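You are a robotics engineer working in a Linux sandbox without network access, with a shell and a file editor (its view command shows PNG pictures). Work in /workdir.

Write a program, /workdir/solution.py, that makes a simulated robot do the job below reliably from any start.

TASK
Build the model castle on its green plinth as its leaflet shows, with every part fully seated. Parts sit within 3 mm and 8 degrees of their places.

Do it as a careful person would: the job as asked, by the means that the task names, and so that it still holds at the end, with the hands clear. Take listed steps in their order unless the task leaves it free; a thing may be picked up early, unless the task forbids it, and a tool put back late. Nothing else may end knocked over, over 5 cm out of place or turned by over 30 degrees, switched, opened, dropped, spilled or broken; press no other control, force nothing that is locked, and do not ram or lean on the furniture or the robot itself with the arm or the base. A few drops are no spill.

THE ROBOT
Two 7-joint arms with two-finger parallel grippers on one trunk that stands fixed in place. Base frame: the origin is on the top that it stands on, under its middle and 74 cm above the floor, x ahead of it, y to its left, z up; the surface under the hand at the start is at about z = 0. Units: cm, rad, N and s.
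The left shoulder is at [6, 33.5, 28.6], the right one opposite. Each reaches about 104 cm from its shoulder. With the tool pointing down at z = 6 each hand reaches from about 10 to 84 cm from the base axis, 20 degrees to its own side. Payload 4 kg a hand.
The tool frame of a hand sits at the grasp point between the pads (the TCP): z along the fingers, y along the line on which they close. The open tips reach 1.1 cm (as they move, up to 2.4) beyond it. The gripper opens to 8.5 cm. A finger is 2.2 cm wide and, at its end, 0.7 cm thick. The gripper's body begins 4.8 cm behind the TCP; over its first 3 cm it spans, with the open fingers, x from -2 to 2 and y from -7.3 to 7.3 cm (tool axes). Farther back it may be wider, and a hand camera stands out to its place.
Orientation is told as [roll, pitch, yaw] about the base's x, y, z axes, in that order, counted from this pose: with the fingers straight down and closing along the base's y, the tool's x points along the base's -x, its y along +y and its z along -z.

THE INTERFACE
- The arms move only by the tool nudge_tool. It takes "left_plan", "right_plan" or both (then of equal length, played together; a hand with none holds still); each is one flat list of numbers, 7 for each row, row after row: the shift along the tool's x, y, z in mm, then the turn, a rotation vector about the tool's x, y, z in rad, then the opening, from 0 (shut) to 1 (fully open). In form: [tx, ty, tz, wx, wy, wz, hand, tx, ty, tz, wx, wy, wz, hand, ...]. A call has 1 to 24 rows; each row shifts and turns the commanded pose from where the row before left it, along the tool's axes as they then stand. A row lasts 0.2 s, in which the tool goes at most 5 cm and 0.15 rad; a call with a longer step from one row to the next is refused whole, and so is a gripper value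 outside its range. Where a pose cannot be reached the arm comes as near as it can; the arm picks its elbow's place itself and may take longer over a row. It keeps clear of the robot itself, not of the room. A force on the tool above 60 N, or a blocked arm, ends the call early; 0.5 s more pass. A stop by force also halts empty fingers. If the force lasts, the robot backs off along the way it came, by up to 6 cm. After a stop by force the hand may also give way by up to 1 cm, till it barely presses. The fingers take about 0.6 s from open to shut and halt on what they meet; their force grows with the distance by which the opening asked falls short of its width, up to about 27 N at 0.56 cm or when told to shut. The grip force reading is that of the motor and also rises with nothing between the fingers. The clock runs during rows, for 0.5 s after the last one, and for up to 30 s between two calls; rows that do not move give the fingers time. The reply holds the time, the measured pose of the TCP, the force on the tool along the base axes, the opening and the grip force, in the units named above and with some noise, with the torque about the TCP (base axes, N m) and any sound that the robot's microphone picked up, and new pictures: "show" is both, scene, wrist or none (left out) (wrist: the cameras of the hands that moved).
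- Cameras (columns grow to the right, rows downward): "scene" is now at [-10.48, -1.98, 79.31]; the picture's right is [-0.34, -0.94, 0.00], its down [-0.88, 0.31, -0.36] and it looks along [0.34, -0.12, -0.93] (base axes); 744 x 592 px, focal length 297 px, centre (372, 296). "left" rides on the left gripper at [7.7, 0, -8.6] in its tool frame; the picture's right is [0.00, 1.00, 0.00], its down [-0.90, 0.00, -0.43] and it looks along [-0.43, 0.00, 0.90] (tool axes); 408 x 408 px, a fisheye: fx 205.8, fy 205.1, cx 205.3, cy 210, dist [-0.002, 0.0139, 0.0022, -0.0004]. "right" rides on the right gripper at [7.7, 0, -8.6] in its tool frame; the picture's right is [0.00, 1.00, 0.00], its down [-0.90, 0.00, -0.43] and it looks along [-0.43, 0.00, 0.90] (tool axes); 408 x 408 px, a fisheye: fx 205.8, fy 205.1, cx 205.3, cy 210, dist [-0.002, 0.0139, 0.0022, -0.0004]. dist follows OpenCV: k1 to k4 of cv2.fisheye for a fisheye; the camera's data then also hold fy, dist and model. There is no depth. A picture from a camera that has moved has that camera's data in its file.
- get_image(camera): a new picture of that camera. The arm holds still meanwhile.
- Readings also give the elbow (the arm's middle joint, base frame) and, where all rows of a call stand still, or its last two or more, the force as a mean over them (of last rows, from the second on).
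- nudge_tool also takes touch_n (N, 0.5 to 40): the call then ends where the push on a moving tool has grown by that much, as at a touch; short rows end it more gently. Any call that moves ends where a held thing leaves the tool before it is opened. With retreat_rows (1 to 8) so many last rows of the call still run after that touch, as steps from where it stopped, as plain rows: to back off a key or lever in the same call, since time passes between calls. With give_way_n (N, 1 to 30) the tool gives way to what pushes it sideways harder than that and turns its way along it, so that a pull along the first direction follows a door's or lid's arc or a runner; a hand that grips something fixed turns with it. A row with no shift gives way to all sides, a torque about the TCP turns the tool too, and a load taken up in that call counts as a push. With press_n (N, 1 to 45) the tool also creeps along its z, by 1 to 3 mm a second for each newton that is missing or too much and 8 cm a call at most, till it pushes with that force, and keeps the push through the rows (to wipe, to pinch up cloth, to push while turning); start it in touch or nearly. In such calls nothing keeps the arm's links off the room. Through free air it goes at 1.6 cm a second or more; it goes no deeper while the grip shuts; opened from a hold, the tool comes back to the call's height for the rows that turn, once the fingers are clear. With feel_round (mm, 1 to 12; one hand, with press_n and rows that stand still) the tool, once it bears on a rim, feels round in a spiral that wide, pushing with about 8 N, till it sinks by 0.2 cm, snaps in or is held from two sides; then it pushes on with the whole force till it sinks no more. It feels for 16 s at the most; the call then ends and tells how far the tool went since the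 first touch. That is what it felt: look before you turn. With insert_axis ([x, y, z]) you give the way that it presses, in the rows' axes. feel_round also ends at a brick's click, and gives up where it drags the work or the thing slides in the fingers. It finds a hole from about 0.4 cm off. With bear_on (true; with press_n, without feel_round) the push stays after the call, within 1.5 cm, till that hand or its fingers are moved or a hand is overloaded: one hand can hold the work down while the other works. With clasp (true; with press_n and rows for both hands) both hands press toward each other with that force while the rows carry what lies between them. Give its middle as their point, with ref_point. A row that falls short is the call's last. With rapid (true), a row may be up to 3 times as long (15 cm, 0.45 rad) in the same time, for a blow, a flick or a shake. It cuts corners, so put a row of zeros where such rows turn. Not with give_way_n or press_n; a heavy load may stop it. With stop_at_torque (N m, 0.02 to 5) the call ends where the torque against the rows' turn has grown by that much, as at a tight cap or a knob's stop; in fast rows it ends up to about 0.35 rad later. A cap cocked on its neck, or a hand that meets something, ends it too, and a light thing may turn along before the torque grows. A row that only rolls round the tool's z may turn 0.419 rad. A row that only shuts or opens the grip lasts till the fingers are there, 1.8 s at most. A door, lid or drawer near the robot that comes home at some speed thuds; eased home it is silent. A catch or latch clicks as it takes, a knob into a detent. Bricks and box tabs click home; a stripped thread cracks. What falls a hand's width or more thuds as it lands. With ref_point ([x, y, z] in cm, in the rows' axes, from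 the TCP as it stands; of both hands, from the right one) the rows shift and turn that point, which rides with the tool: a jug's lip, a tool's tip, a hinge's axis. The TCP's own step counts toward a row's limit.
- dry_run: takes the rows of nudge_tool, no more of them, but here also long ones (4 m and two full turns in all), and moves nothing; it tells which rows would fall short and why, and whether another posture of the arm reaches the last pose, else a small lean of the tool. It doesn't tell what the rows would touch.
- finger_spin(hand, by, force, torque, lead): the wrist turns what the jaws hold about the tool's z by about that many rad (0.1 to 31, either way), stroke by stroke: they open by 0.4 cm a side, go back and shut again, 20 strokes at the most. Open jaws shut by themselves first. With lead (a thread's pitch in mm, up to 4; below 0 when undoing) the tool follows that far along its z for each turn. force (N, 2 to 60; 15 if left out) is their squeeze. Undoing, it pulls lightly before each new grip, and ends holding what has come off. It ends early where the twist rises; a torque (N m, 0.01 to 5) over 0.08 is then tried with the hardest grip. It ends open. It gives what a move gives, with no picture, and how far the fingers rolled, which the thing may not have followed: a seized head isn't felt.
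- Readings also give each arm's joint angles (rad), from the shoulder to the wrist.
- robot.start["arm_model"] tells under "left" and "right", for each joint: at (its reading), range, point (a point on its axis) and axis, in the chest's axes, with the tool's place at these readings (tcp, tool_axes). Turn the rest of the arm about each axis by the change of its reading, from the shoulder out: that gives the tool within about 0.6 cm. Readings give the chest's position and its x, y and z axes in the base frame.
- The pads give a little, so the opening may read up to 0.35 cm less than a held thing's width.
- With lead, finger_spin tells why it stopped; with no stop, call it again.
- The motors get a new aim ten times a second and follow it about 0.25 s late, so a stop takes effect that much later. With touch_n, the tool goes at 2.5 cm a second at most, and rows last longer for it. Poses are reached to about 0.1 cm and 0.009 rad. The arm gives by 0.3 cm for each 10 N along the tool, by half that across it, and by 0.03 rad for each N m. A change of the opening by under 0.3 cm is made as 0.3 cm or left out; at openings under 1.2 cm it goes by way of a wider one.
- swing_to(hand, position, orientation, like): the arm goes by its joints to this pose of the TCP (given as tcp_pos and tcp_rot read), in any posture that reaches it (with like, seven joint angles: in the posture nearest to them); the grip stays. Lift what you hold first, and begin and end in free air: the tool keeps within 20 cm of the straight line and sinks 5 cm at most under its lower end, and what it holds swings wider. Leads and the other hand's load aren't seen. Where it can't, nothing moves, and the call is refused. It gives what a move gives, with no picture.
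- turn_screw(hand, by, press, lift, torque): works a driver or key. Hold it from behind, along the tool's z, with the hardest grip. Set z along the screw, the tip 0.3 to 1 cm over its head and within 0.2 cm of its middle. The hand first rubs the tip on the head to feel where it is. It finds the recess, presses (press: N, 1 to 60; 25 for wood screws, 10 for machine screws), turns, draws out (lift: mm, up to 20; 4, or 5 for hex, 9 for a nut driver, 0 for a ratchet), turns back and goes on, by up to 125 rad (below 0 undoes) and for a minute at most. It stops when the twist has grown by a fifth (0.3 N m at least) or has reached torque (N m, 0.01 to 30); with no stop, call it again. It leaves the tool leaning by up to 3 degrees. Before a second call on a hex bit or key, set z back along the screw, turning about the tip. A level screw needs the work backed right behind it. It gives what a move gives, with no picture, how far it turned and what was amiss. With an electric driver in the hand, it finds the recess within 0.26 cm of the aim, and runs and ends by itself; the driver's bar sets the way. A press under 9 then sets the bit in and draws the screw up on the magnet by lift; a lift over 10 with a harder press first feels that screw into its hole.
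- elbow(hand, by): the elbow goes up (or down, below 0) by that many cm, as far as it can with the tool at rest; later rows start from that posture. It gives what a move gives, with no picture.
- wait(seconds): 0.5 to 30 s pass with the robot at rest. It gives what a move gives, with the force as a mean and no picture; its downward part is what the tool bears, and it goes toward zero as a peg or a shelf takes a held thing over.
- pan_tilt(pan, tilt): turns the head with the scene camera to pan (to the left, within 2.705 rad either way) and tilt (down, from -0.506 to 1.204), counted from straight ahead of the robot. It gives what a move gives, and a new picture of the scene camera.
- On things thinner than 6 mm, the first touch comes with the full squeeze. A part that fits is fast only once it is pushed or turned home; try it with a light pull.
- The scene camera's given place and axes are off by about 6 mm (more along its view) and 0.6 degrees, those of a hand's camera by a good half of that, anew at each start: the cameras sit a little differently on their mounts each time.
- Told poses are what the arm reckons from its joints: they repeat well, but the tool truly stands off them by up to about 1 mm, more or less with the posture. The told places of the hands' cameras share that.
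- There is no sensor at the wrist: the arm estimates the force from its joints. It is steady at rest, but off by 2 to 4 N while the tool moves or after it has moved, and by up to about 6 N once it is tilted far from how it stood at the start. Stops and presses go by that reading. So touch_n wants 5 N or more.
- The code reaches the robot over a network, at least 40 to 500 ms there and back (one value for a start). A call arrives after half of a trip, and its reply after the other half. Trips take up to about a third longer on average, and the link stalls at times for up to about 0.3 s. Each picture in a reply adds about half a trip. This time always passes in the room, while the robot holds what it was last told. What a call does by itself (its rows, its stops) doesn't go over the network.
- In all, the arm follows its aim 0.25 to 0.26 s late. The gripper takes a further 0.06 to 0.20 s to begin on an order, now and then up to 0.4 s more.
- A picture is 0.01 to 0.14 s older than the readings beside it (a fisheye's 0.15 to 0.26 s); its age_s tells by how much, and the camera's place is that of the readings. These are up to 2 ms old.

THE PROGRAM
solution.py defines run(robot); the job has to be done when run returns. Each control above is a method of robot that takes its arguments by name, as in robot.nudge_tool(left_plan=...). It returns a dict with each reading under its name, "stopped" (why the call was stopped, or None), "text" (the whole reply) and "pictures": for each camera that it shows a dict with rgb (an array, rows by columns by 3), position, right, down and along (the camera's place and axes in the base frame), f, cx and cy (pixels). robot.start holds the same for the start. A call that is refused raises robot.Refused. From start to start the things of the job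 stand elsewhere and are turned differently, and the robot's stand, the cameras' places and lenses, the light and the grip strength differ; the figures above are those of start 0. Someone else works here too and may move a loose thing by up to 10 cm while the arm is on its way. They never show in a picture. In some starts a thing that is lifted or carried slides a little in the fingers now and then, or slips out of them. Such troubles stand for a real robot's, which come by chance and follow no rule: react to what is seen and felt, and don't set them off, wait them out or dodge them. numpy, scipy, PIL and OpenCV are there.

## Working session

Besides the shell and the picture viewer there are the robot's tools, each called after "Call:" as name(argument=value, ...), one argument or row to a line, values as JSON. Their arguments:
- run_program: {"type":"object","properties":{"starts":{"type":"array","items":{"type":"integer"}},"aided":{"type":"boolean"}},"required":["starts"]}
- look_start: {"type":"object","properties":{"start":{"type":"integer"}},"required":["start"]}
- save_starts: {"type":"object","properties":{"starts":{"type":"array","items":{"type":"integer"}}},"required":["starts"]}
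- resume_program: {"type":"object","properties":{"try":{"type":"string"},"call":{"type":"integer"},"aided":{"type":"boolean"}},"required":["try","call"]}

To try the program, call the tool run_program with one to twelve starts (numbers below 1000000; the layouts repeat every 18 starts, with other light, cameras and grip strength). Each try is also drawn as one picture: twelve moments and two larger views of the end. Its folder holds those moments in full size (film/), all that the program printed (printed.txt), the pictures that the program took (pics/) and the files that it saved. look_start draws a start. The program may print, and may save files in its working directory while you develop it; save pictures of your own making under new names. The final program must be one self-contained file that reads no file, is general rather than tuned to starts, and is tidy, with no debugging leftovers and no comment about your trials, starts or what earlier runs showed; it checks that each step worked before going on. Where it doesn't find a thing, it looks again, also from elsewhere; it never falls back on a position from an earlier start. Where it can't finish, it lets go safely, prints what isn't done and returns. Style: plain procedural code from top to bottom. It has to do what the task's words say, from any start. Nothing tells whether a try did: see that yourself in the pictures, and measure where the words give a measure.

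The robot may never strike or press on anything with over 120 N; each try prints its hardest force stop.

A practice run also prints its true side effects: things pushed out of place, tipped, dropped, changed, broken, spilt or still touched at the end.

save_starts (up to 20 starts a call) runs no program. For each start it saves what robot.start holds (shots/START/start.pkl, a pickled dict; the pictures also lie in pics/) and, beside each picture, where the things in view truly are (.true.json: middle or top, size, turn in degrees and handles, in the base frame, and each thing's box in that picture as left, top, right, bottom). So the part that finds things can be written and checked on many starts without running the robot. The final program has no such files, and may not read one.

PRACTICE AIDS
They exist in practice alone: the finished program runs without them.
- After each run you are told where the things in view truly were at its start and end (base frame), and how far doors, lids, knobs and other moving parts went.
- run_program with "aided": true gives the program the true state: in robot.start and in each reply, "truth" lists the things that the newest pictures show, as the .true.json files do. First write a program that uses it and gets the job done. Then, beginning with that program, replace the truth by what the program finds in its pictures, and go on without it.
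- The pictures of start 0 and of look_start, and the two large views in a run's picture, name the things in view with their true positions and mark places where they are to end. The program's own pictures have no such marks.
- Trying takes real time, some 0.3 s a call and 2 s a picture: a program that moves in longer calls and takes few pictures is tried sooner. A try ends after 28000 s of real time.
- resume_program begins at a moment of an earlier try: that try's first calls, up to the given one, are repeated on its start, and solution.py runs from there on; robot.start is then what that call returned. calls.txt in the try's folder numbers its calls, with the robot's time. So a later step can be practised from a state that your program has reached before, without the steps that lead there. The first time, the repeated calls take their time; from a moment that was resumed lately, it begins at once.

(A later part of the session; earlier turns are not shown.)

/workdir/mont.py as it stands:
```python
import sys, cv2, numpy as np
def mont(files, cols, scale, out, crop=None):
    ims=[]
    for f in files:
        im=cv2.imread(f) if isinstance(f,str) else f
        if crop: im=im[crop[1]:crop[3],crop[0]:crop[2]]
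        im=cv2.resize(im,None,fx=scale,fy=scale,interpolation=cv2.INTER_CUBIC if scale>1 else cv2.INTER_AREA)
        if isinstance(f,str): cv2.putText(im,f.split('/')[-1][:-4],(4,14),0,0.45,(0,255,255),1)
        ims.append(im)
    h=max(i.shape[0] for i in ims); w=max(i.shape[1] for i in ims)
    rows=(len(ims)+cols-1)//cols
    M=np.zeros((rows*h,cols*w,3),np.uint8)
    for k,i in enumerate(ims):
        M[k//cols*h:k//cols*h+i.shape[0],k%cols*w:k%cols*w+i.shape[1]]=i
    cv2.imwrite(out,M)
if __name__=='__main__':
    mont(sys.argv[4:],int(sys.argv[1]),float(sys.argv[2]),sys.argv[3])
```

```bash
cd /workdir && cat src/00_head.py src/70_handling.py
```

```text
"""Builds the model castle on its plinth, step by step as the leaflet shows.

Lengths are in cm, angles in rad, poses are 4 x 4 matrices in the base frame.
"""
from collections import Counter
from contextlib import suppress
from functools import cache
from itertools import islice, product
from types import SimpleNamespace as Record

import cv2
import numpy as np
from scipy import ndimage
from scipy.optimize import LinearConstraint, linprog, milp
from scipy.spatial import cKDTree
from scipy.spatial.transform import Rotation

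HANDS = ("left", "right")
OTHER = {"left": "right", "right": "left"}
SIDE = {"left": 1, "right": -1}
UP = np.array([0.0, 0.0, 1.0])

S = Record()  # the robot and all that is known about the room


class Trouble(Exception):
    """A step did not go as planned."""


# ---------------------------------------------------------------- poses

def shift(x=0.0, y=0.0, z=0.0):
    pose = np.eye(4)
    pose[:3, 3] = x, y, z
    return pose


def turn(x=0.0, y=0.0, z=0.0):
    pose = np.eye(4)
    pose[:3, :3] = cv2.Rodrigues(np.array([x, y, z], float))[0]
    return pose


def frame(x_axis, y_axis, z_axis, origin):
    pose = np.eye(4)
    pose[:3] = np.array([x_axis, y_axis, z_axis, origin]).T
    return pose


def inv(pose):
    return frame(*pose[:3, :3], -pose[:3, 3] @ pose[:3, :3])


def apply(pose, points):
    return np.asarray(points, float) @ pose[:3, :3].T + pose[:3, 3]


def rotvec(pose):
    return Rotation.from_matrix(pose[:3, :3]).as_rotvec()


def norm(vectors):
    return np.linalg.norm(vectors, axis=-1)


def unit(vectors):
    return vectors / (norm(vectors)[..., None] + 1e-12)


def wrap(angle, period=2 * np.pi):
    return (angle + period / 2) % period - period / 2


def swing(a, b):
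    """The rotation vector of the shortest turn from direction a to direction b."""
    axis = np.cross(a, b)
    if norm(axis) < 1e-6 and a @ b < 0:
        axis = np.cross(a, [0.6, 0.7, 0.4]) * 1e-6
    return unit(axis) * np.arctan2(norm(axis), a @ b)


def turned(pose, vector):
    """The pose turned about its own origin by a rotation vector in base axes."""
    return shift(*pose[:3, 3]) @ turn(*vector) @ shift(*-pose[:3, 3]) @ pose


def pointing_down(position, yaw=0.0):
    return shift(*position) @ turn(z=yaw) @ turn(y=np.pi)




# ---------------------------------------------------------------- keeping track of the parts

def loose_parts():
    return [p for p in S.parts if not any(p is q for q in (*S.built.values(), *S.held.values()))]


def holder_of(part):
    return next((hand for hand in HANDS if S.held[hand] is part), None)


def lose(part, where):
    part.pose, part.last_seen, part.views, part.searches = None, where, [], 0
    S.disturbed = True


def note_holder(part):
    """Where a part that can't stand alone is seen standing beside the plinth, there is its holder."""
    for holder in S.holders:
        if holder.part is part and abs(part.pose[2, 2]) > 0.9 and ground(centre(part)) < PLINTH_TOP:
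            foot = apply(part.pose, UP * part.shape.middle[2]) * (1, 1, 0)
            holder.pose = shift(*foot + UP * ground(foot)) @ turn(z=np.arctan2(part.pose[1, 0], part.pose[0, 0]))


def things_near(point, without):
    """The shapes and poses of what may hide something at a point."""
    return [(p.shape, p.pose) for p in S.parts + S.holders
            if p is not without and p.pose is not None and norm(centre(p) - point) < 14]


def views_round(hand, point, count=3, turn_by=0.0, out=11.0, height=23.0):
    """Close views of a point from several sides."""
    park(OTHER[hand])
    views, toward = [], np.arctan2(*(tool(hand)[:2, 3] - point[:2])[::-1]) + turn_by
    for k in range(count):
        for aside, far, up in ((0, out, 0), (0.6, out, 0), (-0.6, out, 0), (0, 4, 2), (0, out, 7)):
            angle = toward + 2 * np.pi * k / count + aside
            eye = np.r_[point[:2] + far * np.array([np.cos(angle), np.sin(angle)]), height + up]
            view = look_from(hand, eye, point)
            if view:
                views.append(view)
                break
    return views


def recheck(views, point):
    """Fits the loose parts round a point anew; one that the views don't confirm counts as lost."""
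    for part in loose_parts():
        if part.pose is not None and norm(centre(part) - point) < 15:
            seen, others = nearest_views(views, centre(part), 7), things_near(centre(part), part)
            if len(seen) >= 2:
                again = Record(**vars(part))
                best_fit(again, [part.pose], seen, others)
                rate(again, seen, others)
                dbg('recheck', part.name, part.rating, again.rating, again.support, centre(again) - centre(part), truth_error(part))
                if again.rating < 0.72 * min(part.rating, 0.7):
                    lose(part, centre(part))
                elif norm(centre(again) - centre(part)) > 0.3:
                    part.pose, part.views = again.pose, []


def least_rating(part):
    """How well a part has to fit the views; one that has long been looked for gets the benefit of the doubt."""
    return FAIR_RATING if part.searches < 4 else LEAST_RATING


def adopt(lost, found, views):
    """Gives lost parts the poses of those that were found; a doubtful find only tells where to look."""
    for find in sorted(found, key=lambda find: -find.rating):
        part = next(p for p in lost if p.pose is None and p.name == find.name)
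        if find.rating > least_rating(part):
            part.pose, part.rating, part.support = find.pose, find.rating, find.support
            part.views = nearest_views(views, centre(part), 4)
            note_holder(part)
        elif part.last_seen is None:
            part.last_seen = centre(find)


def on_seat(part, step, views):
    """What the views show of a part on or about the seat of a step."""
    seat = seat_of(step)
    find, others = Record(name=part.name, shape=part.shape), things_near(seat[:3, 3], part)
    fit = fit_about(part.shape, seat, views, others)
    find.pose, find.support = fit.pose, fit.support
    rate(find, views, others)
    return find


def hand_near(point):
    return HANDS[int(point[1] < 0)]


def look_closer(find, views, known):
    """The best fit of a doubtful find in close views, which are added to the others."""
    spot = centre(find) * (1, 1, 0)
    close = views_round(hand_near(spot), spot, 4)
    if len(close) < 4:
        close += views_round(OTHER[hand_near(spot)], spot, 4, 0.8)
    close, views[:] = close + nearest_views(views, spot, 3), views + close
    better = find_parts({find.name: 1}, close, spot[:2] - 12, (24, 24), known)
    dbg('closer', find.name, find.rating, spot, [(f.rating, centre(f), truth_error(f)) for f in better])
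    return better


def find_lost(part, step):
    """Looks for a part whose place is unknown: where it was last seen, then all over the table."""
    part.searches += 1
    if part.searches <= 2 and part.last_seen is not None:
        spot = part.last_seen * (1, 1, 0)
        hand = hand_near(spot) if part.searches == 1 else OTHER[hand_near(spot)]
        views = views_round(hand, spot, 5, part.searches, height=26)
        recheck(views, spot)
        corner, size = spot[:2] - 20, (40, 40)
    else:
        views = view_table(offset=(-3, 7)[part.searches % 2])
        corner, size = S.table[:2, 3] - TABLE_SIZE[::-1] / 2, TABLE_SIZE[::-1]
    lost, known = [p for p in loose_parts() if p.pose is None], [p for p in S.parts if p.pose is not None]
    found = find_parts(Counter(p.name for p in lost), views, corner, size, known) if views else []
    if part.name == STEPS[step][0] and not any(find.name == part.name and find.rating > GOOD_RATING for find in found):
        seated = on_seat(part, step, views)
        dbg('on seat', seated.rating, seated.support)
        if seated.rating > max([0.5] + [find.rating for find in found if find.name == part.name]):
            found = [seated] + [find for find in found if find.name != part.name]
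    for find in [find for find in found if find.rating < FAIR_RATING + 0.05]:
        found = [other for other in found if other is not find]
        found += look_closer(find, views, known + found)
    dbg('search', part.searches, [(f.name, f.rating, centre(f), truth_error(f)) for f in found])
    adopt(lost, found, views)


def inspect(hand, part):
    """Looks closely at a part and at what stands round it."""
    middle = centre(part)
    views = views_round(hand, middle)
    recheck(views, middle)
    if part.pose is not None:
        part.views = views + part.views[:4]
        polish(part, part.views, things_near(middle, part))
        at_rest = settled(part.shape, part.pose)
        if distance(part.shape, part.pose, at_rest) < (0.4 if -0.35 < hovering(part.shape, part.pose) < 0 else 0.25):
            part.pose = at_rest
        note_holder(part)
        dbg('inspected', part.name, len(views), part.rating, part.support, centre(part) - middle, truth_error(part))
        if part.rating < least_rating(part) - 0.02:
            lose(part, middle)


# ---------------------------------------------------------------- taking and leaving

# How a part may have slid between the pads: along the tool's x and z, and turned about its y.
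SMALL_SLIDES = [(0, 0, 0), (0.5, 0, 0), (-0.5, 0, 0), (0, 0.5, 0), (0, 1.0, 0), (0, -0.4, 0), (0, 0, 0.17), (0, 0, -0.17)]
LONG_SLIDES = list(product([0], np.arange(0, 3.1, 0.6), (0, 0.2, -0.2)))
LOOSE_HOLD = (0.3, 0.04, 0.3, 0.006, 0.1, 0.008), (6, 5, 4, 3, 2, 2)


def fit_hold(hand, views, start, slides, spread, reaches):
    """Fits a held part, which the pads leave free to slide and to turn about their axis, from poses near start."""
    part, at = S.held[hand], tool(hand)
    others = things_near(centre(part), part)
    fits = [fit_pose(part.shape, at @ shift(x=x, z=z) @ turn(y=angle) @ inv(at) @ start, views, spread, reaches, others,
                     axes=at[:3, :3]) for x, z, angle in slides]
    return max(fits, key=lambda fit: fit.support + 0.3 * coloured(part.shape, fit.pose, views, others))


def by_pole(hand, view, *ranges):
    """A held flag's pose: where a view best shows its red pole and the pole's end.

    The ranges tell how far it may have moved along the tool's x, y and z, and turned about its y.
    """
    at, red = tool(hand), redness(view.smooth)
    moves = np.array(list(product(*ranges)))
    poses = np.tile(np.eye(4), (len(moves), 1, 1))
    poses[:, :3, :3], poses[:, :3, 3] = Rotation.from_rotvec(moves[:, 3:] * (0, 1, 0)).as_matrix(), moves[:, :3]
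    poses = at @ poses @ S.held[hand].as_taken
    tips, axes = poses[:, :3, 3], poses[:, :3, 2]
    across = np.cross(axes, unit(tips - camera_pose(view)[:3, 3]))
    sine = norm(across)[:, None]
    pole, end = tips + axes * np.arange(0.2, 3, 0.3)[:, None, None], tips - axes * 0.14 * np.sqrt(sine ** -2 - 1)
    middle, left, right = (sample(red, project(view, pole + unit(across) * aside)).sum(0) for aside in (0, 0.4, -0.4))
    within, beyond = (sample(red, project(view, end + axes / sine * along)) for along in (0.2, -0.2))
    return poses[np.argmax(((2 * middle - left - right) / 8 + within - beyond) / (1 + moves[:, 0] ** 2))]


def refine_hold(hand, view):
    """Corrects a held part's place by the hand's own view, which tells little about depth and tilt.

    Tells whether the part looks as if it had slid.
    """
    part, at = S.held[hand], tool(hand)
    part.pose = at @ part.as_taken
    if part.name == "flag":
        part.pose = by_pole(hand, view, np.arange(-0.8, 0.81, 0.02), np.arange(-0.14, 0.15, 0.02), [0], [0])
        part.in_hand = inv(at) @ part.pose
        dbg('hold flag', part.in_hand[:3, 3] - part.as_taken[:3, 3], truth_error(part), show=(view, [(part.shape, part.pose)]))
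        return True
    near = fit_hold(hand, [view], part.pose, [(0, 0, 0)], (0.1, 0.04, 0.015, 0.004, 0.015, 0.005), (4, 3, 2, 2))
    free = fit_hold(hand, [view], part.pose, SMALL_SLIDES + LONG_SLIDES[9::3], *LOOSE_HOLD)
    apart = np.median(norm(project(view, apply(free.pose, part.shape.skin)) - project(view, apply(near.pose, part.shape.skin))))
    dbg('hold', part.name, near.support, free.support, apart, (inv(at) @ near.pose)[:3, 3] - part.as_taken[:3, 3], truth_error(part, near.pose), show=(view, [(part.shape, near.pose), (part.shape, free.pose)]))
    part.pose, part.in_hand = near.pose, inv(at) @ near.pose
    return apart > 2 and free.support > 1.25 * near.support


def agreement(part, pose, views):
    """How well the views confirm a part's pose, each with the small error that its camera may have."""
    others = things_near(centre(part), part)
    fits = [fit_pose(part.shape, pose, [view], [0.1] * 3 + [0.006] * 3, (4, 3, 2), others) for view in views]
    return np.mean([fit.support for fit in fits])


def measure_hold(hand, views):
    """Finds a held part by views from both hands; tells how far it has slid."""
    part, at = S.held[hand], tool(hand)
    part.pose = at @ part.as_taken
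    if part.name == "flag" and abs(part.pose[:3, 2] @ at[:3, 2]) > 0.6 and part.pose[2, 2] > 0.9:
        pose = by_pole(hand, views[-1], np.arange(-1, 1.01, 0.05), [0], np.arange(-0.6, 2.8, 0.08), np.arange(-0.3, 0.31, 0.02))
        sure = True
    else:
        pose = part.pose
        for slides in (SMALL_SLIDES + LONG_SLIDES[3:], SMALL_SLIDES, SMALL_SLIDES):
            pose = fit_hold(hand, views, pose, slides, *LOOSE_HOLD).pose
        sure = agreement(part, pose, views) > max(1.1 * agreement(part, part.pose, views), 0.3)
    slid = distance(part.shape, pose, part.pose)
    dbg('measured', slid, agreement(part, pose, views), agreement(part, part.pose, views), truth_error(part), truth_error(part, pose), show=(views[-1], [(part.shape, part.pose), (part.shape, pose)]))
    doubtful = 0.58 if part.name in HOLDERS else 0.45  # thin parts are measured less well
    slid *= sure and slid > (0.2 if part.failures else doubtful)
    if slid:
        dbg('SLID', slid)
        part.pose, part.as_taken = pose, inv(at) @ pose
        part.grip = Record(pose=inv(part.as_taken), width=opening(hand))
    part.in_hand = part.as_taken
    return slid


def side_view(hand):
    """A view of a held part from the other hand, as nearly along the line between the pads as can be; or None."""
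    at, target = tool(hand), centre(S.held[hand])
    toward = unit((6, -SIDE[hand] * 33, target[2]) - target)
    ways = [unit(np.array([np.cos(a), np.sin(a), rise])) for a in np.arange(16) * np.pi / 8 for rise in (0.45, 0.8)]
    for way in sorted(ways, key=lambda way: -abs(way @ at[:3, 1]) - 0.3 * way @ toward):
        sight = np.linspace(target + 3 * way, target + 20 * way, 18)
        if abs(way @ at[:3, 1]) > 0.45 and box_gap(hand_boxes(opening(hand))[8:], at, sight) > 1:
            view = look_from(OTHER[hand], sight[-1], target)
            if view:
                return view
    return None


def feel_toward(hand, goal, step=0.2):
    """Moves slowly till the tool meets something; tells how far it stayed short of the goal."""
< truncated lines 342-370 >
... = pick.hand, part.pose @ pick.pose
    park(OTHER[hand])
    set_fingers(hand, pick.width + pick.play)
    travel(hand, goal @ shift(z=-STAND_OFF), [goal, shift(z=STAND_OFF) @ goal], margin=min(pick.margin, 1.0))
    view, others = photograph(hand), things_near(centre(part), part)
    now = fit_pose(part.shape, part.pose, [view], (0.15, 0.15, 0.01, 0.005, 0.005, 0.03), (6, 4, 3, 2), others)
    colour = max(0.3 * coloured(part.shape, now.pose, [view], others), 0.5 * now.support)  # colours fail in deep shade
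    dbg('before grip', now.support, colour, apply(now.pose, part.shape.middle) - centre(part), truth_error(part, now.pose), show=(view, [(part.shape, now.pose)]))
    if now.support + colour < 0.75 * min(part.rating, 0.7) or distance(part.shape, now.pose, part.pose) > 0.5:
        part.views = []
        S.dead_ends.append((hand, goal @ shift(z=-STAND_OFF)))
        raise Trouble(f"the {part.name} is not where it was seen")
    part.pose = by_pennant(part, now.pose, [view])
    try:
        close_on(hand, part, pick, to_ground=pick.depth < 0.6 and ground_gap(hand_boxes(pick.width), goal) < 0.35)
    except Trouble:
        part.misses += 1
        lose(part, centre(part))
        S.dead_ends.append((hand, goal @ shift(z=-STAND_OFF)))
        raise
    move(hand, shift(z=STAND_OFF) @ S.command[hand], step=1.0)


def let_go(hand, wider):
    """Opens the fingers and draws them back."""
    set_fingers(hand, opening(hand) + wider)
    S.held[hand] = None
    move(hand, S.command[hand] @ shift(z=-STAND_OFF), step=1.5)


def carry_over(hand, part, pose, height):
    """Brings a held part to some height over a pose."""
    park(OTHER[hand])
    goal = pose @ inv(part.in_hand)
    travel(hand, shift(z=height) @ goal, [goal, goal @ shift(z=-STAND_OFF)], margin=1.0)


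def set_down(hand, part, pose):
    """Sets a held part on the table."""
    carry_over(hand, part, pose, STAND_OFF)
    feel_toward(hand, shift(z=-0.6) @ pose @ inv(part.in_hand), step=0.3)
    part.pose = settled(part.shape, tool(hand) @ part.in_hand)
    let_go(hand, PLAY)


def lay_aside(hand):
    """Puts a held part down on a free spot just as it hangs, with the tool pointing down."""
    part = S.held[hand]
    for pose in free_spots(part, turn(y=np.pi) @ part.in_hand):
        at = pose @ inv(part.in_hand)
        at = shift(z=max(0.3 - ground_gap(hand_boxes(opening(hand)), at), 0)) @ at
        if find_route(hand, shift(z=STAND_OFF) @ at, [at], margin=1.0, tidy=False):
            return set_down(hand, part, at @ part.in_hand)
    go_home(hand)
    raise Trouble(f"there is no room for the {part.name}")


def hand_over(giver, part, grip, pose):
    """Passes a held part to the other hand."""
    taker = OTHER[giver]
    park(taker)
    goal = pose @ inv(part.in_hand)
    travel(giver, goal, [goal @ shift(z=-STAND_OFF)])
    part.pose = tool(giver) @ part.in_hand
    goal = part.pose @ grip.pose
    set_fingers(taker, grip.width + PLAY)
    travel(taker, goal @ shift(z=-STAND_OFF), [goal], margin=0.4)
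    views = [photograph(giver), photograph(taker)]
    measure_hold(giver, views)
    part.pose = fit_pose(part.shape, part.pose, views, (0.15, 0.15, 0.15, 0.02, 0.02, 0.02), (4, 3, 2)).pose
    dbg('offered', truth_error(part), show=(views[1], [(part.shape, part.pose)]))
    close_on(taker, part, grip)
    let_go(giver, LET_GO)
    park(giver)


def drag(part, step):
    """Draws a part that can't be gripped to more open ground, with the shut finger tips pressed on it."""
    plan, part.misses = plan_drag(part, step), 0
    if plan is None:
        S.dead_ends = []
        raise Trouble(f"the {part.name} can't be reached")
    hand, pose, way = plan
    dbg('DRAG', hand, pose[:3, 3], slant(pose), way)
    park(OTHER[hand])
    set_fingers(hand, 0)
    travel(hand, pose @ shift(z=-STAND_OFF), [pose, *line(pose, shift(*way) @ pose)], margin=0.3)
    S.dead_ends.append((hand, pose @ shift(z=-STAND_OFF)))
    lose(part, centre(part) + way / 2)
    if feel_toward(hand, pose @ shift(z=0.7), step=0.3) < 1.5:
        at = S.command[hand]
        play(hand, line(at, shift(*way) @ at, least=20), press_n=7, insert_axis=(-at[2, :3]).tolist())
        dbg('dragged', tool(hand)[:3, 3] - at[:3, 3], S.reading[hand + '_force'], S.reading['stopped'])
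    move(hand, S.command[hand] @ shift(z=-STAND_OFF), step=1.5)


def recover():
    """After a mishap: backs the hands away from whatever they are near."""
    S.command = {hand: tool(hand) for hand in HANDS}
    for hand in sorted(HANDS, key=lambda hand: S.held[hand] is not None):
        at = tool(hand)
        if box_gap(hand_boxes(opening(hand)), at, obstacles(hand)) < 2.5 or at[2, 3] < 14:
            back = shift(z=STAND_OFF) @ at if S.held[hand] else at @ shift(z=-STAND_OFF)
            if feel_toward(hand, back, step=0.5) > 3:  # a push that eases is felt as a touch, too
                feel_toward(hand, back, step=0.5)


# ---------------------------------------------------------------- seating a part

SEATED = 0.14  # how far over its seat a part may seem to be when it is down
DROPS_IN = {"portcullis": 2.0, "flag": 0.6}  # heights from which deep seats take their parts for sure
FIRST_SEARCH = (0, 0, 0.12, -0.12)  # along the tool's x, where the pads leave a part free
WIDER_SEARCH = (0, 0.09, -0.09, 0.18, -0.18, 0.27, -0.27, 0.36, -0.36)


def fit_plinth(views):
    return fit_pose(PLINTH, S.plinth, views, (0.2, 0.2, 0.015, 0.0005, 0.0005, 0.006), (6, 4, 3, 2),
                    things_near(S.plinth[:3, 3], None))


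def sight_plinth(views):
    """Fits the plinth anew, and tells whether it stands as it did. The board is loose; all on it goes with it."""
    fit = fit_plinth(views)
    rough = find_plinth(views) if fit.support < 0.36 and views else None
    if rough is not None:
        wide = fit_pose(PLINTH, rough, views, (1, 1, 0.015, 0.0005, 0.0005, 0.05), (12, 9, 6, 4, 3, 2))
        fit = wide if wide.support > 1.2 * fit.support else fit
    drift, pushed = fit.pose @ inv(S.plinth), distance(PLINTH, fit.pose, S.plinth) > 0.7
    dbg('plinth', fit.support, fit.pose[:3, 3] - S.plinth[:3, 3], 1000 * rotvec(drift)[2], 'PUSHED' * bool(pushed))
    if fit.support > 0.25:
        on_board = [p for p in loose_parts() + S.holders if pushed and p.pose is not None and ground(centre(p)) > 0]
        for thing in [*S.built.values(), *on_board]:
            thing.pose, thing.views = drift @ thing.pose, []
        S.plinth = fit.pose
    return fit.support > 0.25 and not pushed


def measure_from_aside(hand, view):
    """How far a part held over the plinth has slid; it is turned to the other hand's camera if need be."""
    part, hover = S.held[hand], S.command[hand]
    second, turn_back = side_view(hand), []
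    for yaw in (1.5, -1.5):
        path = not second and not turn_back and find_route(hand, turned(shift(z=2) @ hover, yaw * UP))
        if path and play(hand, path):
            part.pose, turn_back = tool(hand) @ part.in_hand, [hover, *path][-2::-1]
            view, second = photograph(hand), side_view(hand)
    slid = 0.0
    if second:
        second.told = S.plinth @ inv(fit_plinth([second]).pose) @ second.told
        play(OTHER[hand], second.way_back)
        slid = measure_hold(hand, [view, second])
    play(hand, turn_back)
    dbg('aside', bool(second), len(turn_back))
    return slid


def sight_seat(hand, step, from_aside=False):
    """Finds the held part and its seat in one view, so that the camera's errors are the same for both.

    Where the part may have slid, the other hand takes a second view.
    """
    view, below, part = photograph(hand), STEPS[step][1], S.held[hand]
    in_question = refine_hold(hand, view)
    if not sight_plinth([view]):
        S.disturbed = True
        raise Trouble("the plinth is not where it was seen")
    if below is not None:
        base = S.built[below]
        fit = fit_pose(base.shape, base.pose, [view], (0.05, 0.05, 0.015, 0.002, 0.002, 0.004), (3, 2, 2),
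                       things_near(centre(base), base), prior=seat_of(below))
        dbg('base', fit.support, apply(fit.pose, base.shape.middle) - apply(seat_of(below), base.shape.middle))
        base.pose = fit.pose
    if from_aside and (in_question or part.failures or part.name in HOLDERS):
        slid = measure_from_aside(hand, view)
        part.failures += 2 * (slid > 0.8)
        if slid > 0.5:
            raise Trouble(f"the {part.name} has slid in the {hand} hand")


def feel_in(hand, part, step, spin):
    """Feels for the seat with a held part that hangs over it; tells at what height it is in, or None."""
    _, below, _, depth = STEPS[step]

    def aim(height, aside=(0, 0)):
        return shift(*tool(hand)[:2, :2] @ aside, height) @ seat_of(step) @ spin @ inv(part.in_hand)

    def press(**options):
        play(hand, [S.command[hand]] * 3, press_n=12, insert_axis=(-tool(hand)[2, :3]).tolist(), **options)

    def over_seat():
        return apply(inv(seat_of(step)), (tool(hand) @ part.in_hand)[:3, 3])[2]

    move(hand, aim(over_seat()))
    if feel_toward(hand, aim(depth + 0.7), step=0.5) > 0.4:
        return None
    for attempt, along in enumerate(WIDER_SEARCH if part.failures else FIRST_SEARCH):
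        aside = along, 0.05 * np.sin(2.4 * (attempt + part.failures)) * bool(along)
        sight_seat(hand, step)
        move(hand, aim(over_seat() - 0.35, aside))
        feel_toward(hand, aim(-0.3, aside), step=0.15)
        dbg('touch', attempt, apply(inv(seat_of(step)), (tool(hand) @ part.in_hand)[:3, 3]), S.reading[hand + '_force'], bool(S.reading['stopped']), truth_error(part, None, step))
        if over_seat() > depth + 0.35:
            return None
        if over_seat() > SEATED:
            press()
            dbg('pressed', over_seat(), S.reading[hand + '_force'], truth_error(part, None, step))
        if over_seat() > depth - 0.15 and below is None and part.failures and attempt % 3 == 2:
            press(feel_round=2)
            dbg('felt', over_seat(), bool(S.reading['stopped']), truth_error(part, None, step))
        height = over_seat()
        if height < DROPS_IN.get(part.name, min(0.43 * depth, 0.4)):
            return height
        if height > depth - 0.15:  # it stands on the rim, which tells how far it sticks out of the fingers
            part.in_hand = part.as_taken = inv(tool(hand)) @ shift(z=depth - height) @ tool(hand) @ part.as_taken
        move(hand, shift(z=depth + 0.7 - over_seat()) @ S.command[hand], step=0.5)
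    return None


def insert(hand, part, step, spin):
    """Lowers a held part into its seat, aiming by the hand's camera and by touch."""
    skyline = max([PLINTH_TOP + 1] + [apply(p.pose, p.shape.skin)[:, 2].max() for p in S.built.values()])
    carry_over(hand, part, seat_of(step) @ spin, skyline + SAG + 1.5 - seat_of(step)[2, 3])
    hover = S.command[hand][2, 3]
    sight_seat(hand, step, from_aside=True)
    height = feel_in(hand, part, step, spin)
    if height is None:
        part.failures += 1
        S.disturbed |= part.failures == 2
        move(hand, shift(z=hover - S.command[hand][2, 3]) @ S.command[hand], step=1.0)
        raise Trouble(f"the {part.name} does not go in")
    part.pose, S.built[step] = seat_of(step), part
    let_go(hand, LET_GO)
    view = photograph(hand)
    if part.name == "flag":
        check_pennant(step, view)
    if height > SEATED or astray(step, [view]) is not None:
        check_castle(hand, [step])


def fit_about(shape, seat, views, others):
    """The best fit of a part that may have come to rest over its seat, beside it or askew."""
    starts = [seat, shift(z=0.6) @ seat] + [seat @ shift(z=0.3) @ turn(*lean) for lean in np.vstack([np.eye(3), -np.eye(3)]) * 0.12]
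    spread = (0.08, 0.08, 0.3, 0.05, 0.05, 0.05)
    if len(views) > 2:
        spread = (0.3, 0.3, 0.3, 0.1, 0.1, 0.1)
        starts += [seat @ shift(*aside, 0.5) for aside in ((0.8, 0), (-0.8, 0), (0, 0.8), (0, -0.8))]
    return max((fit_pose(shape, start, views, spread, (5, 4, 3, 2), others) for start in starts), key=lambda fit: fit.support)


def astray(step, views):
    """Where the views show the part of a step if that is not its seat; else None."""
    part, seat = S.built[step], seat_of(step)
    others = things_near(centre(part), part)
    seated = fit_pose(part.shape, seat, views, (0.05, 0.05, 0.02, 0.004, 0.004, 0.01), (3, 2, 2), others)
    free = fit_about(part.shape, seat, views, others)
    at_middle, anywhere, least = (0.42, 0.58, 0.27) if len(views) > 2 else (0.28, 0.52, 0.2)
    off = norm(apply(free.pose, part.shape.middle) - apply(seat, part.shape.middle))
    cocked = np.ptp(apply(free.pose, part.shape.skin[part.shape.skin[:, 2] < 0.1])[:, 2]) > 0.33
    moved = cocked or off > at_middle or distance(part.shape, free.pose, seat) > anywhere
    pennant = by_pennant(part, free.pose, views)
    twist = abs(rotvec(inv(seat) @ pennant)[2]) if part.shape.turns == 1 else 0
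    dbg('seat', step, len(views), seated.support, free.support, off, distance(part.shape, free.pose, seat), coloured(part.shape, seat, views, others), twist, truth_error(part, None, step), show=(views[0], [(part.shape, seated.pose), (part.shape, free.pose)]))
    if seated.support < least or twist > 0.16 or moved and free.support > 1.1 * seated.support:
        return pennant
    return None


def unbuild(step):
    """Counts the part of a step, and all that rests on it, as loose again."""
    part = S.built.pop(step)
    part.views = []
    for later in list(S.built):
        if later in S.built and STEPS[later][1] == step:
            unbuild(later)


def check_pennant(step, view):
    """A flag may roll as the pads shut on it; the view from right over it shows best where it points."""
    part, seat = S.built[step], seat_of(step)
    pose = by_pennant(part, fit_about(part.shape, seat, [view], things_near(centre(part), part)).pose, [view])
    dbg('pennant', np.degrees(rotvec(inv(seat) @ pose)[2]), truth_error(part, None, step))
    if abs(rotvec(inv(seat) @ pose)[2]) > 0.08:
        part.pose = pose
        unbuild(step)
        raise Trouble("the pennant points askew")


def check_castle(hand, steps):
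    """Looks at the castle from all round; parts that are not in their seats count as loose again.

    A part that bears another is partly hidden, and is in its seat if that one is.
    """
    views = views_round(hand, S.plinth[:3, 3] + 3 * UP, 4, out=14, height=27)
    if len(views) < 3:
        views += views_round(OTHER[hand], S.plinth[:3, 3] + 3 * UP, 4, out=14, height=27)
    sight_plinth(views)
    S.disturbed = False
    for step in sorted(steps, reverse=True):
        hidden = any(later > step and STEPS[later][1] in (step, STEPS[step][1] or -1) for later in S.built)
        pose = None if hidden or step not in S.built else astray(step, views)
        if pose is not None:
            dbg('UNSEATED', step)
            print(f"the {STEPS[step][0]} is not in its seat")
            S.built[step].pose = pose
            unbuild(step)
```

```bash
cd /workdir && sed -n 66,100p runs/032_start237/dbg.txt | cut -c1-230; echo ...; sed -n 164,232p runs/032_start237/dbg.txt | cut -c1-200
```

```text
 234  749 | touch 0 [-0.03 -0.01 0.12] (0.50 -1.30 1.30) True T[0.03 -0.04 0.01] yaw-0 tilt 0/0
 237  754 | seat 2 1 0.57 0.57 0.03 0.08 0.75 0 T[0.03 -0.04 0.01] yaw-0 tilt 0/0 <ov16>
 237  754 | STEP 3 keep
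 237  755 | elbow left [1.43 0.70 0.94 1.87 -0.69 0.94 -1.75]
 247  779 | recheck keep 0.77 0.80 0.59 [-0.009 -0.015 0.011] T[0.07 0.01 0.06] yaw+17 tilt 90/90
 247  779 | inspected keep 3 0.79 0.59 [-0.00 0.00 -0.06] T[0.07 0.02 0.00] yaw+17 tilt 90/90
 247  780 | pick right hand over 4.00 0.21 0.60 1.31 0.26
 250  786 | before grip 0.66 0.33 [0.048 -0.027 0.004] T[0.12 -0.01 0.00] yaw+27 tilt 90/90 <ov17>
 253  791 | closed 0.02 False 4.00 4.00 (0.80 0.90 2.00)
 254  793 | action hand over
 254  793 | elbow right [-0.09 0.48 0.83 2.39 -0.60 0.78 -2.87]
 257  804 | TROUBLE the keep has slipped out of the right hand
 265  819 | plinth 0.60 [-0.03 0.09 -0.01] -0.53 
 265  820 | seat 2 4 0.53 0.54 0.06 0.12 0.40 0 T[0.01 0.05 0.00] yaw-0 tilt 0/0 <ov18>
 265  821 | seat 1 4 0.46 0.47 0.06 0.07 0.38 0 T[0.00 0.05 0.00] yaw-0 tilt 0/0 <ov19>
 265  821 | seat 0 4 0.49 0.49 0.06 0.07 0.37 0 T[0.01 0.05 -0.00] yaw-0 tilt 0/0 <ov20>
 271  843 | elbow right [0.67 0.42 1.11 2.16 -0.71 1.21 -2.24]
 274  847 | elbow right [0.46 0.81 0.71 1.55 -0.56 1.61 -2.70]
 279  857 | recheck portcullis 0.64 0.20 0.14 [-0.12 0.01 -0.05] T[-0.48 -5.44 0.84] yaw+0 tilt 1/78
 284  894 | elbow right [0.00 0.39 -1.31 2.41 1.09 0.82 2.55]
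 290  916 | closer portcullis 0.40 [33.05 -14.00 0.00] ((0.41 [33.91 -12.60 4.38] T[0.91 0.40 0.68] yaw-3 tilt 1/78))
 290  916 | search 1 ((keep 0.78 [25.21 -13.69 3.49] T[0.01 0.01 -0.01] yaw+0 tilt 90/90) (portcullis 0.41 [33.91 -12.60 4.38] T[0.91 0.40 0.68] yaw-3 tilt 1/78))
 299  941 | plinth 0.60 [0.006 -0.018 -0.013] -0.41 
 299  941 | seat 2 4 0.53 0.53 0.03 0.06 0.45 0 T[0.01 0.03 -0.01] yaw-0 tilt 0/0 <ov21>
 299  942 | seat 1 4 0.49 0.50 0.05 0.08 0.43 0 T[0.00 0.03 -0.01] yaw-0 tilt 0/0 <ov22>
 299  942 | seat 0 4 0.49 0.50 0.05 0.10 0.42 0 T[0.02 0.03 -0.02] yaw-0 tilt 0/0 <ov23>
 301  946 | elbow right [0.78 0.42 -0.91 2.34 0.92 1.12 2.82]
 312  969 | recheck keep 0.78 0.74 0.54 [0.008 0.000 -0.033] T[0.01 0.01 -0.01] yaw+0 tilt 90/90
 318  993 | elbow right [0.50 0.53 -0.99 2.12 0.89 1.12 2.11]
 324 1018 | closer portcullis 0.39 [30.99 -12.09 0.00] ((0.37 [30.51 -12.03 1.85] T[-2.49 0.97 -1.85] yaw+0 tilt 94/78))
 324 1018 | search 1 ((portcullis 0.37 [30.51 -12.03 1.85] T[-2.49 0.97 -1.85] yaw+0 tilt 94/78))
 324 1018 | elbow right [0.85 0.95 0.57 1.24 -0.43 1.69 -2.30]
 330 1038 | elbow left [1.18 1.04 -0.47 0.69 0.61 1.73 -0.91]
 333 1042 | elbow left [0.73 0.89 -0.58 0.99 0.27 1.43 -0.67]
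 338 1051 | recheck keep 0.78 0.65 0.47 [0.01 -0.05 -0.08] T[0.01 0.01 -0.01] yaw+0 tilt 90/90
...
 448 1374 | touch 0 [-0.04 0.00 0.07] (0.30 -1.30 0.40) True T[0.05 -0.04 -0.09] yaw+0 tilt 0/1
 451 1380 | seat 4 1 0.58 0.60 0.10 0.11 0.63 0 T[0.05 -0.04 0.01] yaw+0 tilt 0/0 <ov37>
 451 1380 | STEP 5 portcullis
 453 1384 | elbow left [0.39 0.70 0.61 1.48 -0.17 1.04 -1.39]
 482 1424 | elbow left [0.94 0.64 -0.83 1.74 0.45 1.22 2.77]
 489 1438 | elbow left [1.45 0.74 0.79 1.49 -0.35 1.27 -2.20]
 537 1510 | elbow left [-0.46 0.47 1.08 2.10 -0.27 1.28 2.19]
 540 1533 | on seat 0.32 0.27
 550 1572 | closer portcullis 0.43 [32.76 -15.92 0.00] ((0.39 [32.79 -16.40 4.37] T[-0.21 -3.40 0.67] yaw-5 tilt 5/78))
 550 1572 | search 3 ((portcullis 0.39 [32.79 -16.40 4.37] T[-0.21 -3.40 0.67] yaw-5 tilt 5/78))
 563 1604 | elbow left [-0.71 0.50 1.23 2.14 -0.43 1.10 -2.51]
 571 1619 | elbow left [-1.01 0.52 -0.73 1.88 0.15 0.94 1.82]
 586 1639 | elbow left [0.07 0.39 -0.86 2.13 0.14 0.91 2.14]
 589 1643 | elbow left [0.12 0.52 -0.59 1.83 0.15 1.06 2.37]
 605 1668 | elbow right [0.04 0.34 -1.50 2.42 0.41 0.53 0.25]
 608 1674 | elbow right [-0.30 0.48 -1.64 2.43 0.35 0.84 1.53]
 611 1678 | elbow right [-0.28 0.43 -1.14 2.21 0.27 0.92 2.10]
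 627 1704 | elbow right [0.32 0.36 1.29 2.27 -0.30 1.00 -2.49]
 630 1708 | elbow right [0.10 0.46 0.82 1.97 -0.33 1.10 -2.78]
 633 1711 | elbow right [0.03 0.64 0.64 1.60 -0.38 1.27 -2.95]
 636 1714 | elbow right [0.02 0.86 0.47 1.10 -0.27 1.47 -2.75]
 645 1733 | elbow left [-0.48 0.39 1.16 2.25 -0.17 1.19 2.26]
 649 1762 | on seat 0.38 0.36
 659 1801 | closer portcullis 0.34 [34.81 -13.75 0.00] ((0.40 [32.79 -13.71 4.52] T[-0.21 -0.71 0.82] yaw-16 tilt 7/78))
 659 1801 | search 4 ((portcullis 0.40 [32.79 -13.71 4.52] T[-0.21 -0.71 0.82] yaw-16 tilt 7/78))
 659 1803 | elbow right [0.75 0.62 -0.97 2.30 1.15 1.22 2.63]
 665 1822 | elbow right [0.90 0.37 0.89 2.13 -0.75 1.02 -1.62]
 668 1826 | recheck portcullis 0.40 0.37 0.19 [-0.02 -0.09 0.06] T[-0.21 -0.71 0.82] yaw-16 tilt 7/78
 668 1831 | inspected portcullis 3 0.41 0.22 [0.31 -0.32 0.03] T[0.10 -1.02 0.85] yaw-9 tilt 0/78
 668 1832 | pick right place 0.40 0.49 0.60 0.00 0.00
 669 1837 | elbow right [0.94 1.11 0.68 1.04 -0.39 1.88 -2.39]
 673 1845 | before grip 0.27 0.27 [-0.030 -0.036 0.000] T[0.07 -1.06 0.85] yaw-6 tilt 0/78 <ov38>
 676 1849 | closed 0.10 False 0.00 0.40 (0.00 -1.20 -0.30)
 678 1851 | TROUBLE the right hand did not get hold of the portcullis
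 678 1851 | elbow right [-0.04 0.41 -0.85 2.10 0.43 0.81 0.36]
 681 1856 | elbow right [-0.70 0.65 -0.95 2.35 -0.69 0.45 2.06]
 688 1866 | plinth 0.61 [-0.05 0.06 -0.01] -1.29 
 688 1867 | seat 4 4 0.55 0.55 0.02 0.07 0.38 0 T[-0.01 0.03 0.00] yaw-0 tilt 0/0 <ov39>
 688 1868 | seat 3 4 0.52 0.53 0.08 0.11 0.59 0 T[-0.01 0.03 0.01] yaw-0 tilt 0/0 <ov40>
 688 1869 | seat 2 4 0.53 0.53 0.05 0.09 0.45 0 T[-0.01 0.02 0.01] yaw-0 tilt 0/0 <ov41>
 688 1869 | seat 1 4 0.43 0.44 0.03 0.07 0.41 0 T[-0.01 0.03 0.01] yaw-0 tilt 0/0 <ov42>
 688 1870 | seat 0 4 0.51 0.51 0.03 0.06 0.44 0 T[0.10 0.03 0.01] yaw-0 tilt 0/0 <ov43>
 694 1886 | elbow right [0.59 0.58 1.06 2.10 -0.88 1.35 -2.65]
 698 1897 | elbow right [-0.46 0.83 -0.78 1.62 0.07 1.26 1.80]
 703 1909 | on seat 0.44 0.33
 710 1927 | elbow right [0.55 0.77 0.84 1.79 -0.81 1.48 -2.44]
 713 1940 | closer portcullis 0.44 [32.90 -13.88 0.00] ((0.44 [32.50 -14.22 4.30] T[-0.50 -1.22 0.60] yaw-12 tilt 7/78))
 713 1940 | search 1 ((portcullis 0.44 [32.50 -14.22 4.30] T[-0.50 -1.22 0.60] yaw-12 tilt 7/78))
 721 1960 | elbow left [0.82 0.89 -0.45 0.95 0.25 1.52 -1.17]
 726 1973 | on seat 0.42 0.32
 736 2000 | closer portcullis 0.37 [33.11 -14.04 0.00] ()
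 736 2000 | search 2 ()
 736 2000 | elbow right [0.81 0.56 -0.94 2.36 1.12 1.14 2.59]
 741 2013 | elbow left [0.30 0.51 0.80 1.89 -0.67 0.77 0.86]
 777 2064 | elbow left [0.93 0.90 0.44 1.00 -0.12 1.32 -1.66]
 821 2130 | elbow left [-0.46 0.48 1.07 2.10 -0.27 1.28 2.19]
 824 2150 | on seat 0.29 0.29
 824 2150 | search 3 ()
 835 2180 | elbow left [-0.46 0.50 1.30 2.17 -0.38 1.04 -2.20]
 857 2211 | elbow left [0.03 0.41 -0.91 2.12 0.17 0.92 2.11]
 909 2298 | elbow left [-0.60 0.52 0.95 2.14 -0.19 1.25 2.70]
 913 2328 | on seat 0.39 0.38
 923 2368 | closer portcullis 0.37 [34.82 -13.82 0.00] ((0.36 [33.38 -9.84 5.59] T[0.38 3.16 1.89] yaw-8 tilt 2/78))
 923 2368 | search 4 ((portcullis 0.36 [33.38 -9.84 5.59] T[0.38 3.16 1.89] yaw-8 tilt 2/78))
 923 2368 | elbow right [0.73 0.64 -0.99 2.30 1.15 1.24 2.63]
 962 2427 | elbow left [0.81 0.66 0.64 1.57 -0.67 0.95 1.11]
1006 2494 | elbow left [-0.18 0.29 1.28 2.23 -0.18 1.18 1.56]
1010 2524 | on seat 0.27 0.30
1019 2570 | elbow left [1.27 1.28 -0.51 0.53 1.01 0.92 -0.68]
```

View /workdir/runs/032_start237/film.png

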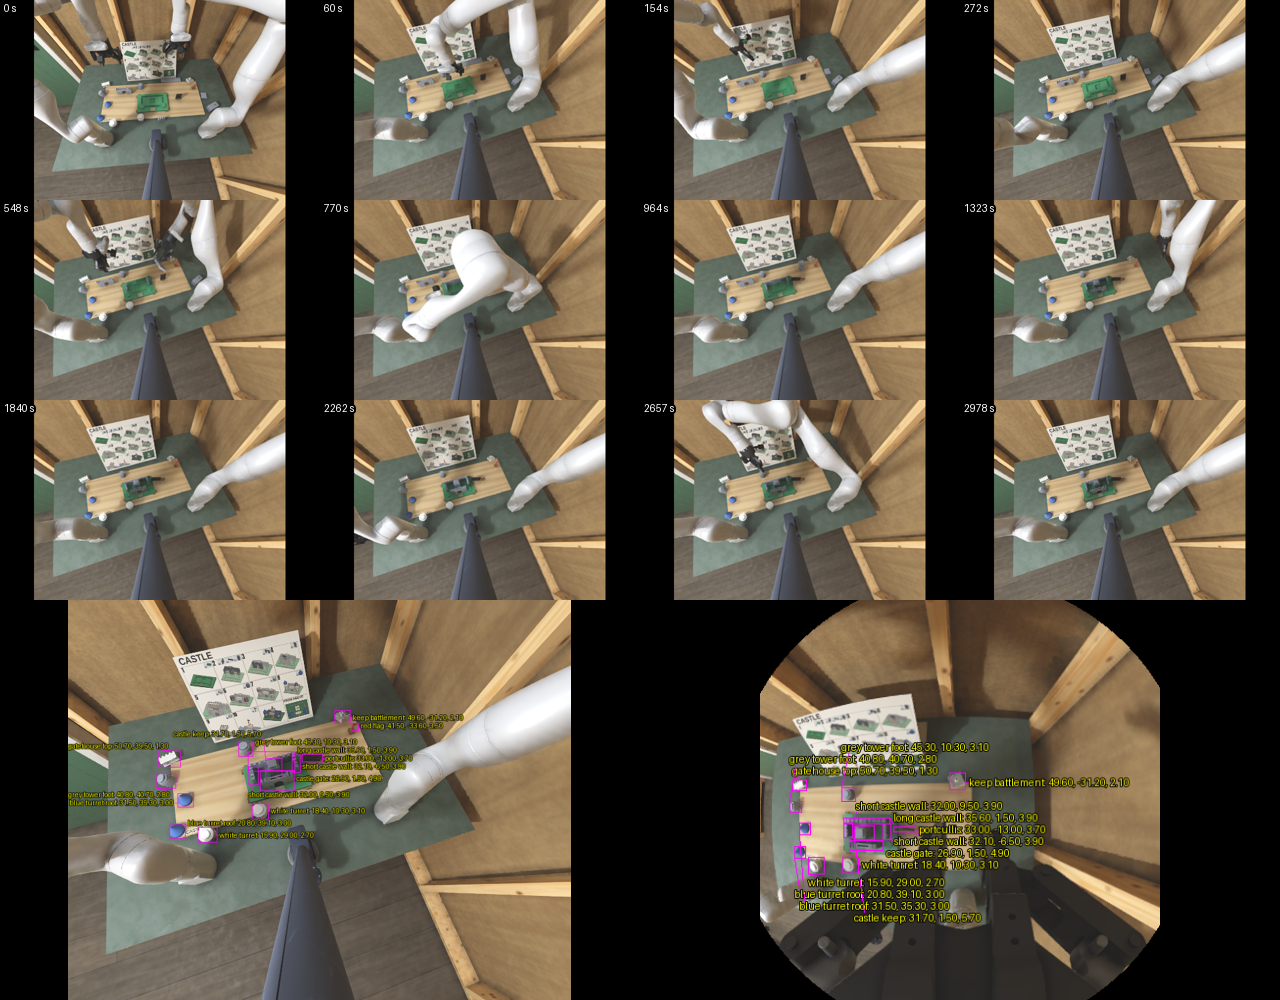

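```bash
cd /workdir && cat ov.py | head -40; ls runs/032_start237/pics | wc -l; ls runs/032_start237/pics | sed -n 1,400p | awk 'NR%40==1' | head -12; grep -n "get_image" runs/032_start237/calls.txt | sed -n '95,125p' | cut -c1-80
```

```text
from devrun import *
import sys,glob,pickle
from mont import mont
def load_ov(run,n):
    d=glob.glob('/workdir/runs/%s*'%run)[0]
    v,th,S.mount,S.plinth,S.wood,parts,truth,tools=pickle.load(open('%s/ov/%s.pkl'%(d,n),'rb'))
    S.table=S.plinth; v=Record(**v); v.smooth=cv2.GaussianBlur(np.float32(v.rgb),(0,0),.6); v.truth=truth; v.tools=tools; v.parts=parts
    return v,[(PLINTH if k=='plinth' else SHAPES[k],p) for k,p in th]
def draw(v,things,z=4,r=80,gain=1.0,c=None,dots=True):
    c=apply(things[0][1],things[0][0].middle) if c is None else c
    u=project(v,c); o=np.round(u-r).astype(int)
    im=cv2.warpAffine(np.ascontiguousarray(v.rgb[:,:,::-1]),np.array([[z,0,(-o[0]+.5)*z-.5],[0,z,(-o[1]+.5)*z-.5]],float),(2*r*z,2*r*z),flags=cv2.INTER_CUBIC)
    im=np.uint8(np.clip(255*(im/255*gain)**.8,0,255))
    for k,(sh,p) in enumerate(things if dots else []):
        e=seen_edges(v,sh,p)
        if len(e[0]):
          for q in project(v,apply(p,e[0])): cv2.circle(im,tuple(((q-o+.5)*z-.5).round().astype(int)),1,[(0,0,255),(0,255,255),(255,0,255)][k%3],-1)
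    return im
if __name__=='__main__':
    run=sys.argv[1]; r=int(sys.argv[2]); ims=[]
    for n in sys.argv[3:]:
        v,th=load_ov(run,n); ims.append(draw(v,th,z=max(1,round(250/r)),r=r)); cv2.putText(ims[-1],n,(4,16),0,.6,(0,255,255),2)
    mont(ims,min(3,len(ims)),1,'v/ov.png')
778
000_left.json
062_left.json
1010_left.json
104_right.json
1104_right.json
144_left.json
219_left.json
315_right.json
371_right.json
455_right.json
296:296 770.9 s get_image
299:299 781.5 s get_image
301:301 785.9 s get_image
306:306 802.2 s get_image
308:308 804.8 s get_image
310:310 807.5 s get_image
312:312 810.1 s get_image
314:314 817.1 s get_image
318:318 831.4 s get_image
322:322 845.9 s get_image
324:324 849.1 s get_image
328:328 868.9 s get_image
330:330 872.4 s get_image
333:333 876.6 s get_image
336:336 882.0 s get_image
338:338 886.8 s get_image
341:341 902.0 s get_image
345:345 913.7 s get_image
348:348 919.8 s get_image
351:351 928.6 s get_image
364:364 968.3 s get_image
366:366 972.8 s get_image
368:368 976.2 s get_image
372:372 986.0 s get_image
379:379 1005.5 s get_image
382:382 1012.5 s get_image
388:388 1023.3 s get_image
391:391 1034.6 s get_image
399:399 1059.8 s get_image
401:401 1066.6 s get_image
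403:403 1070.7 s get_image
```

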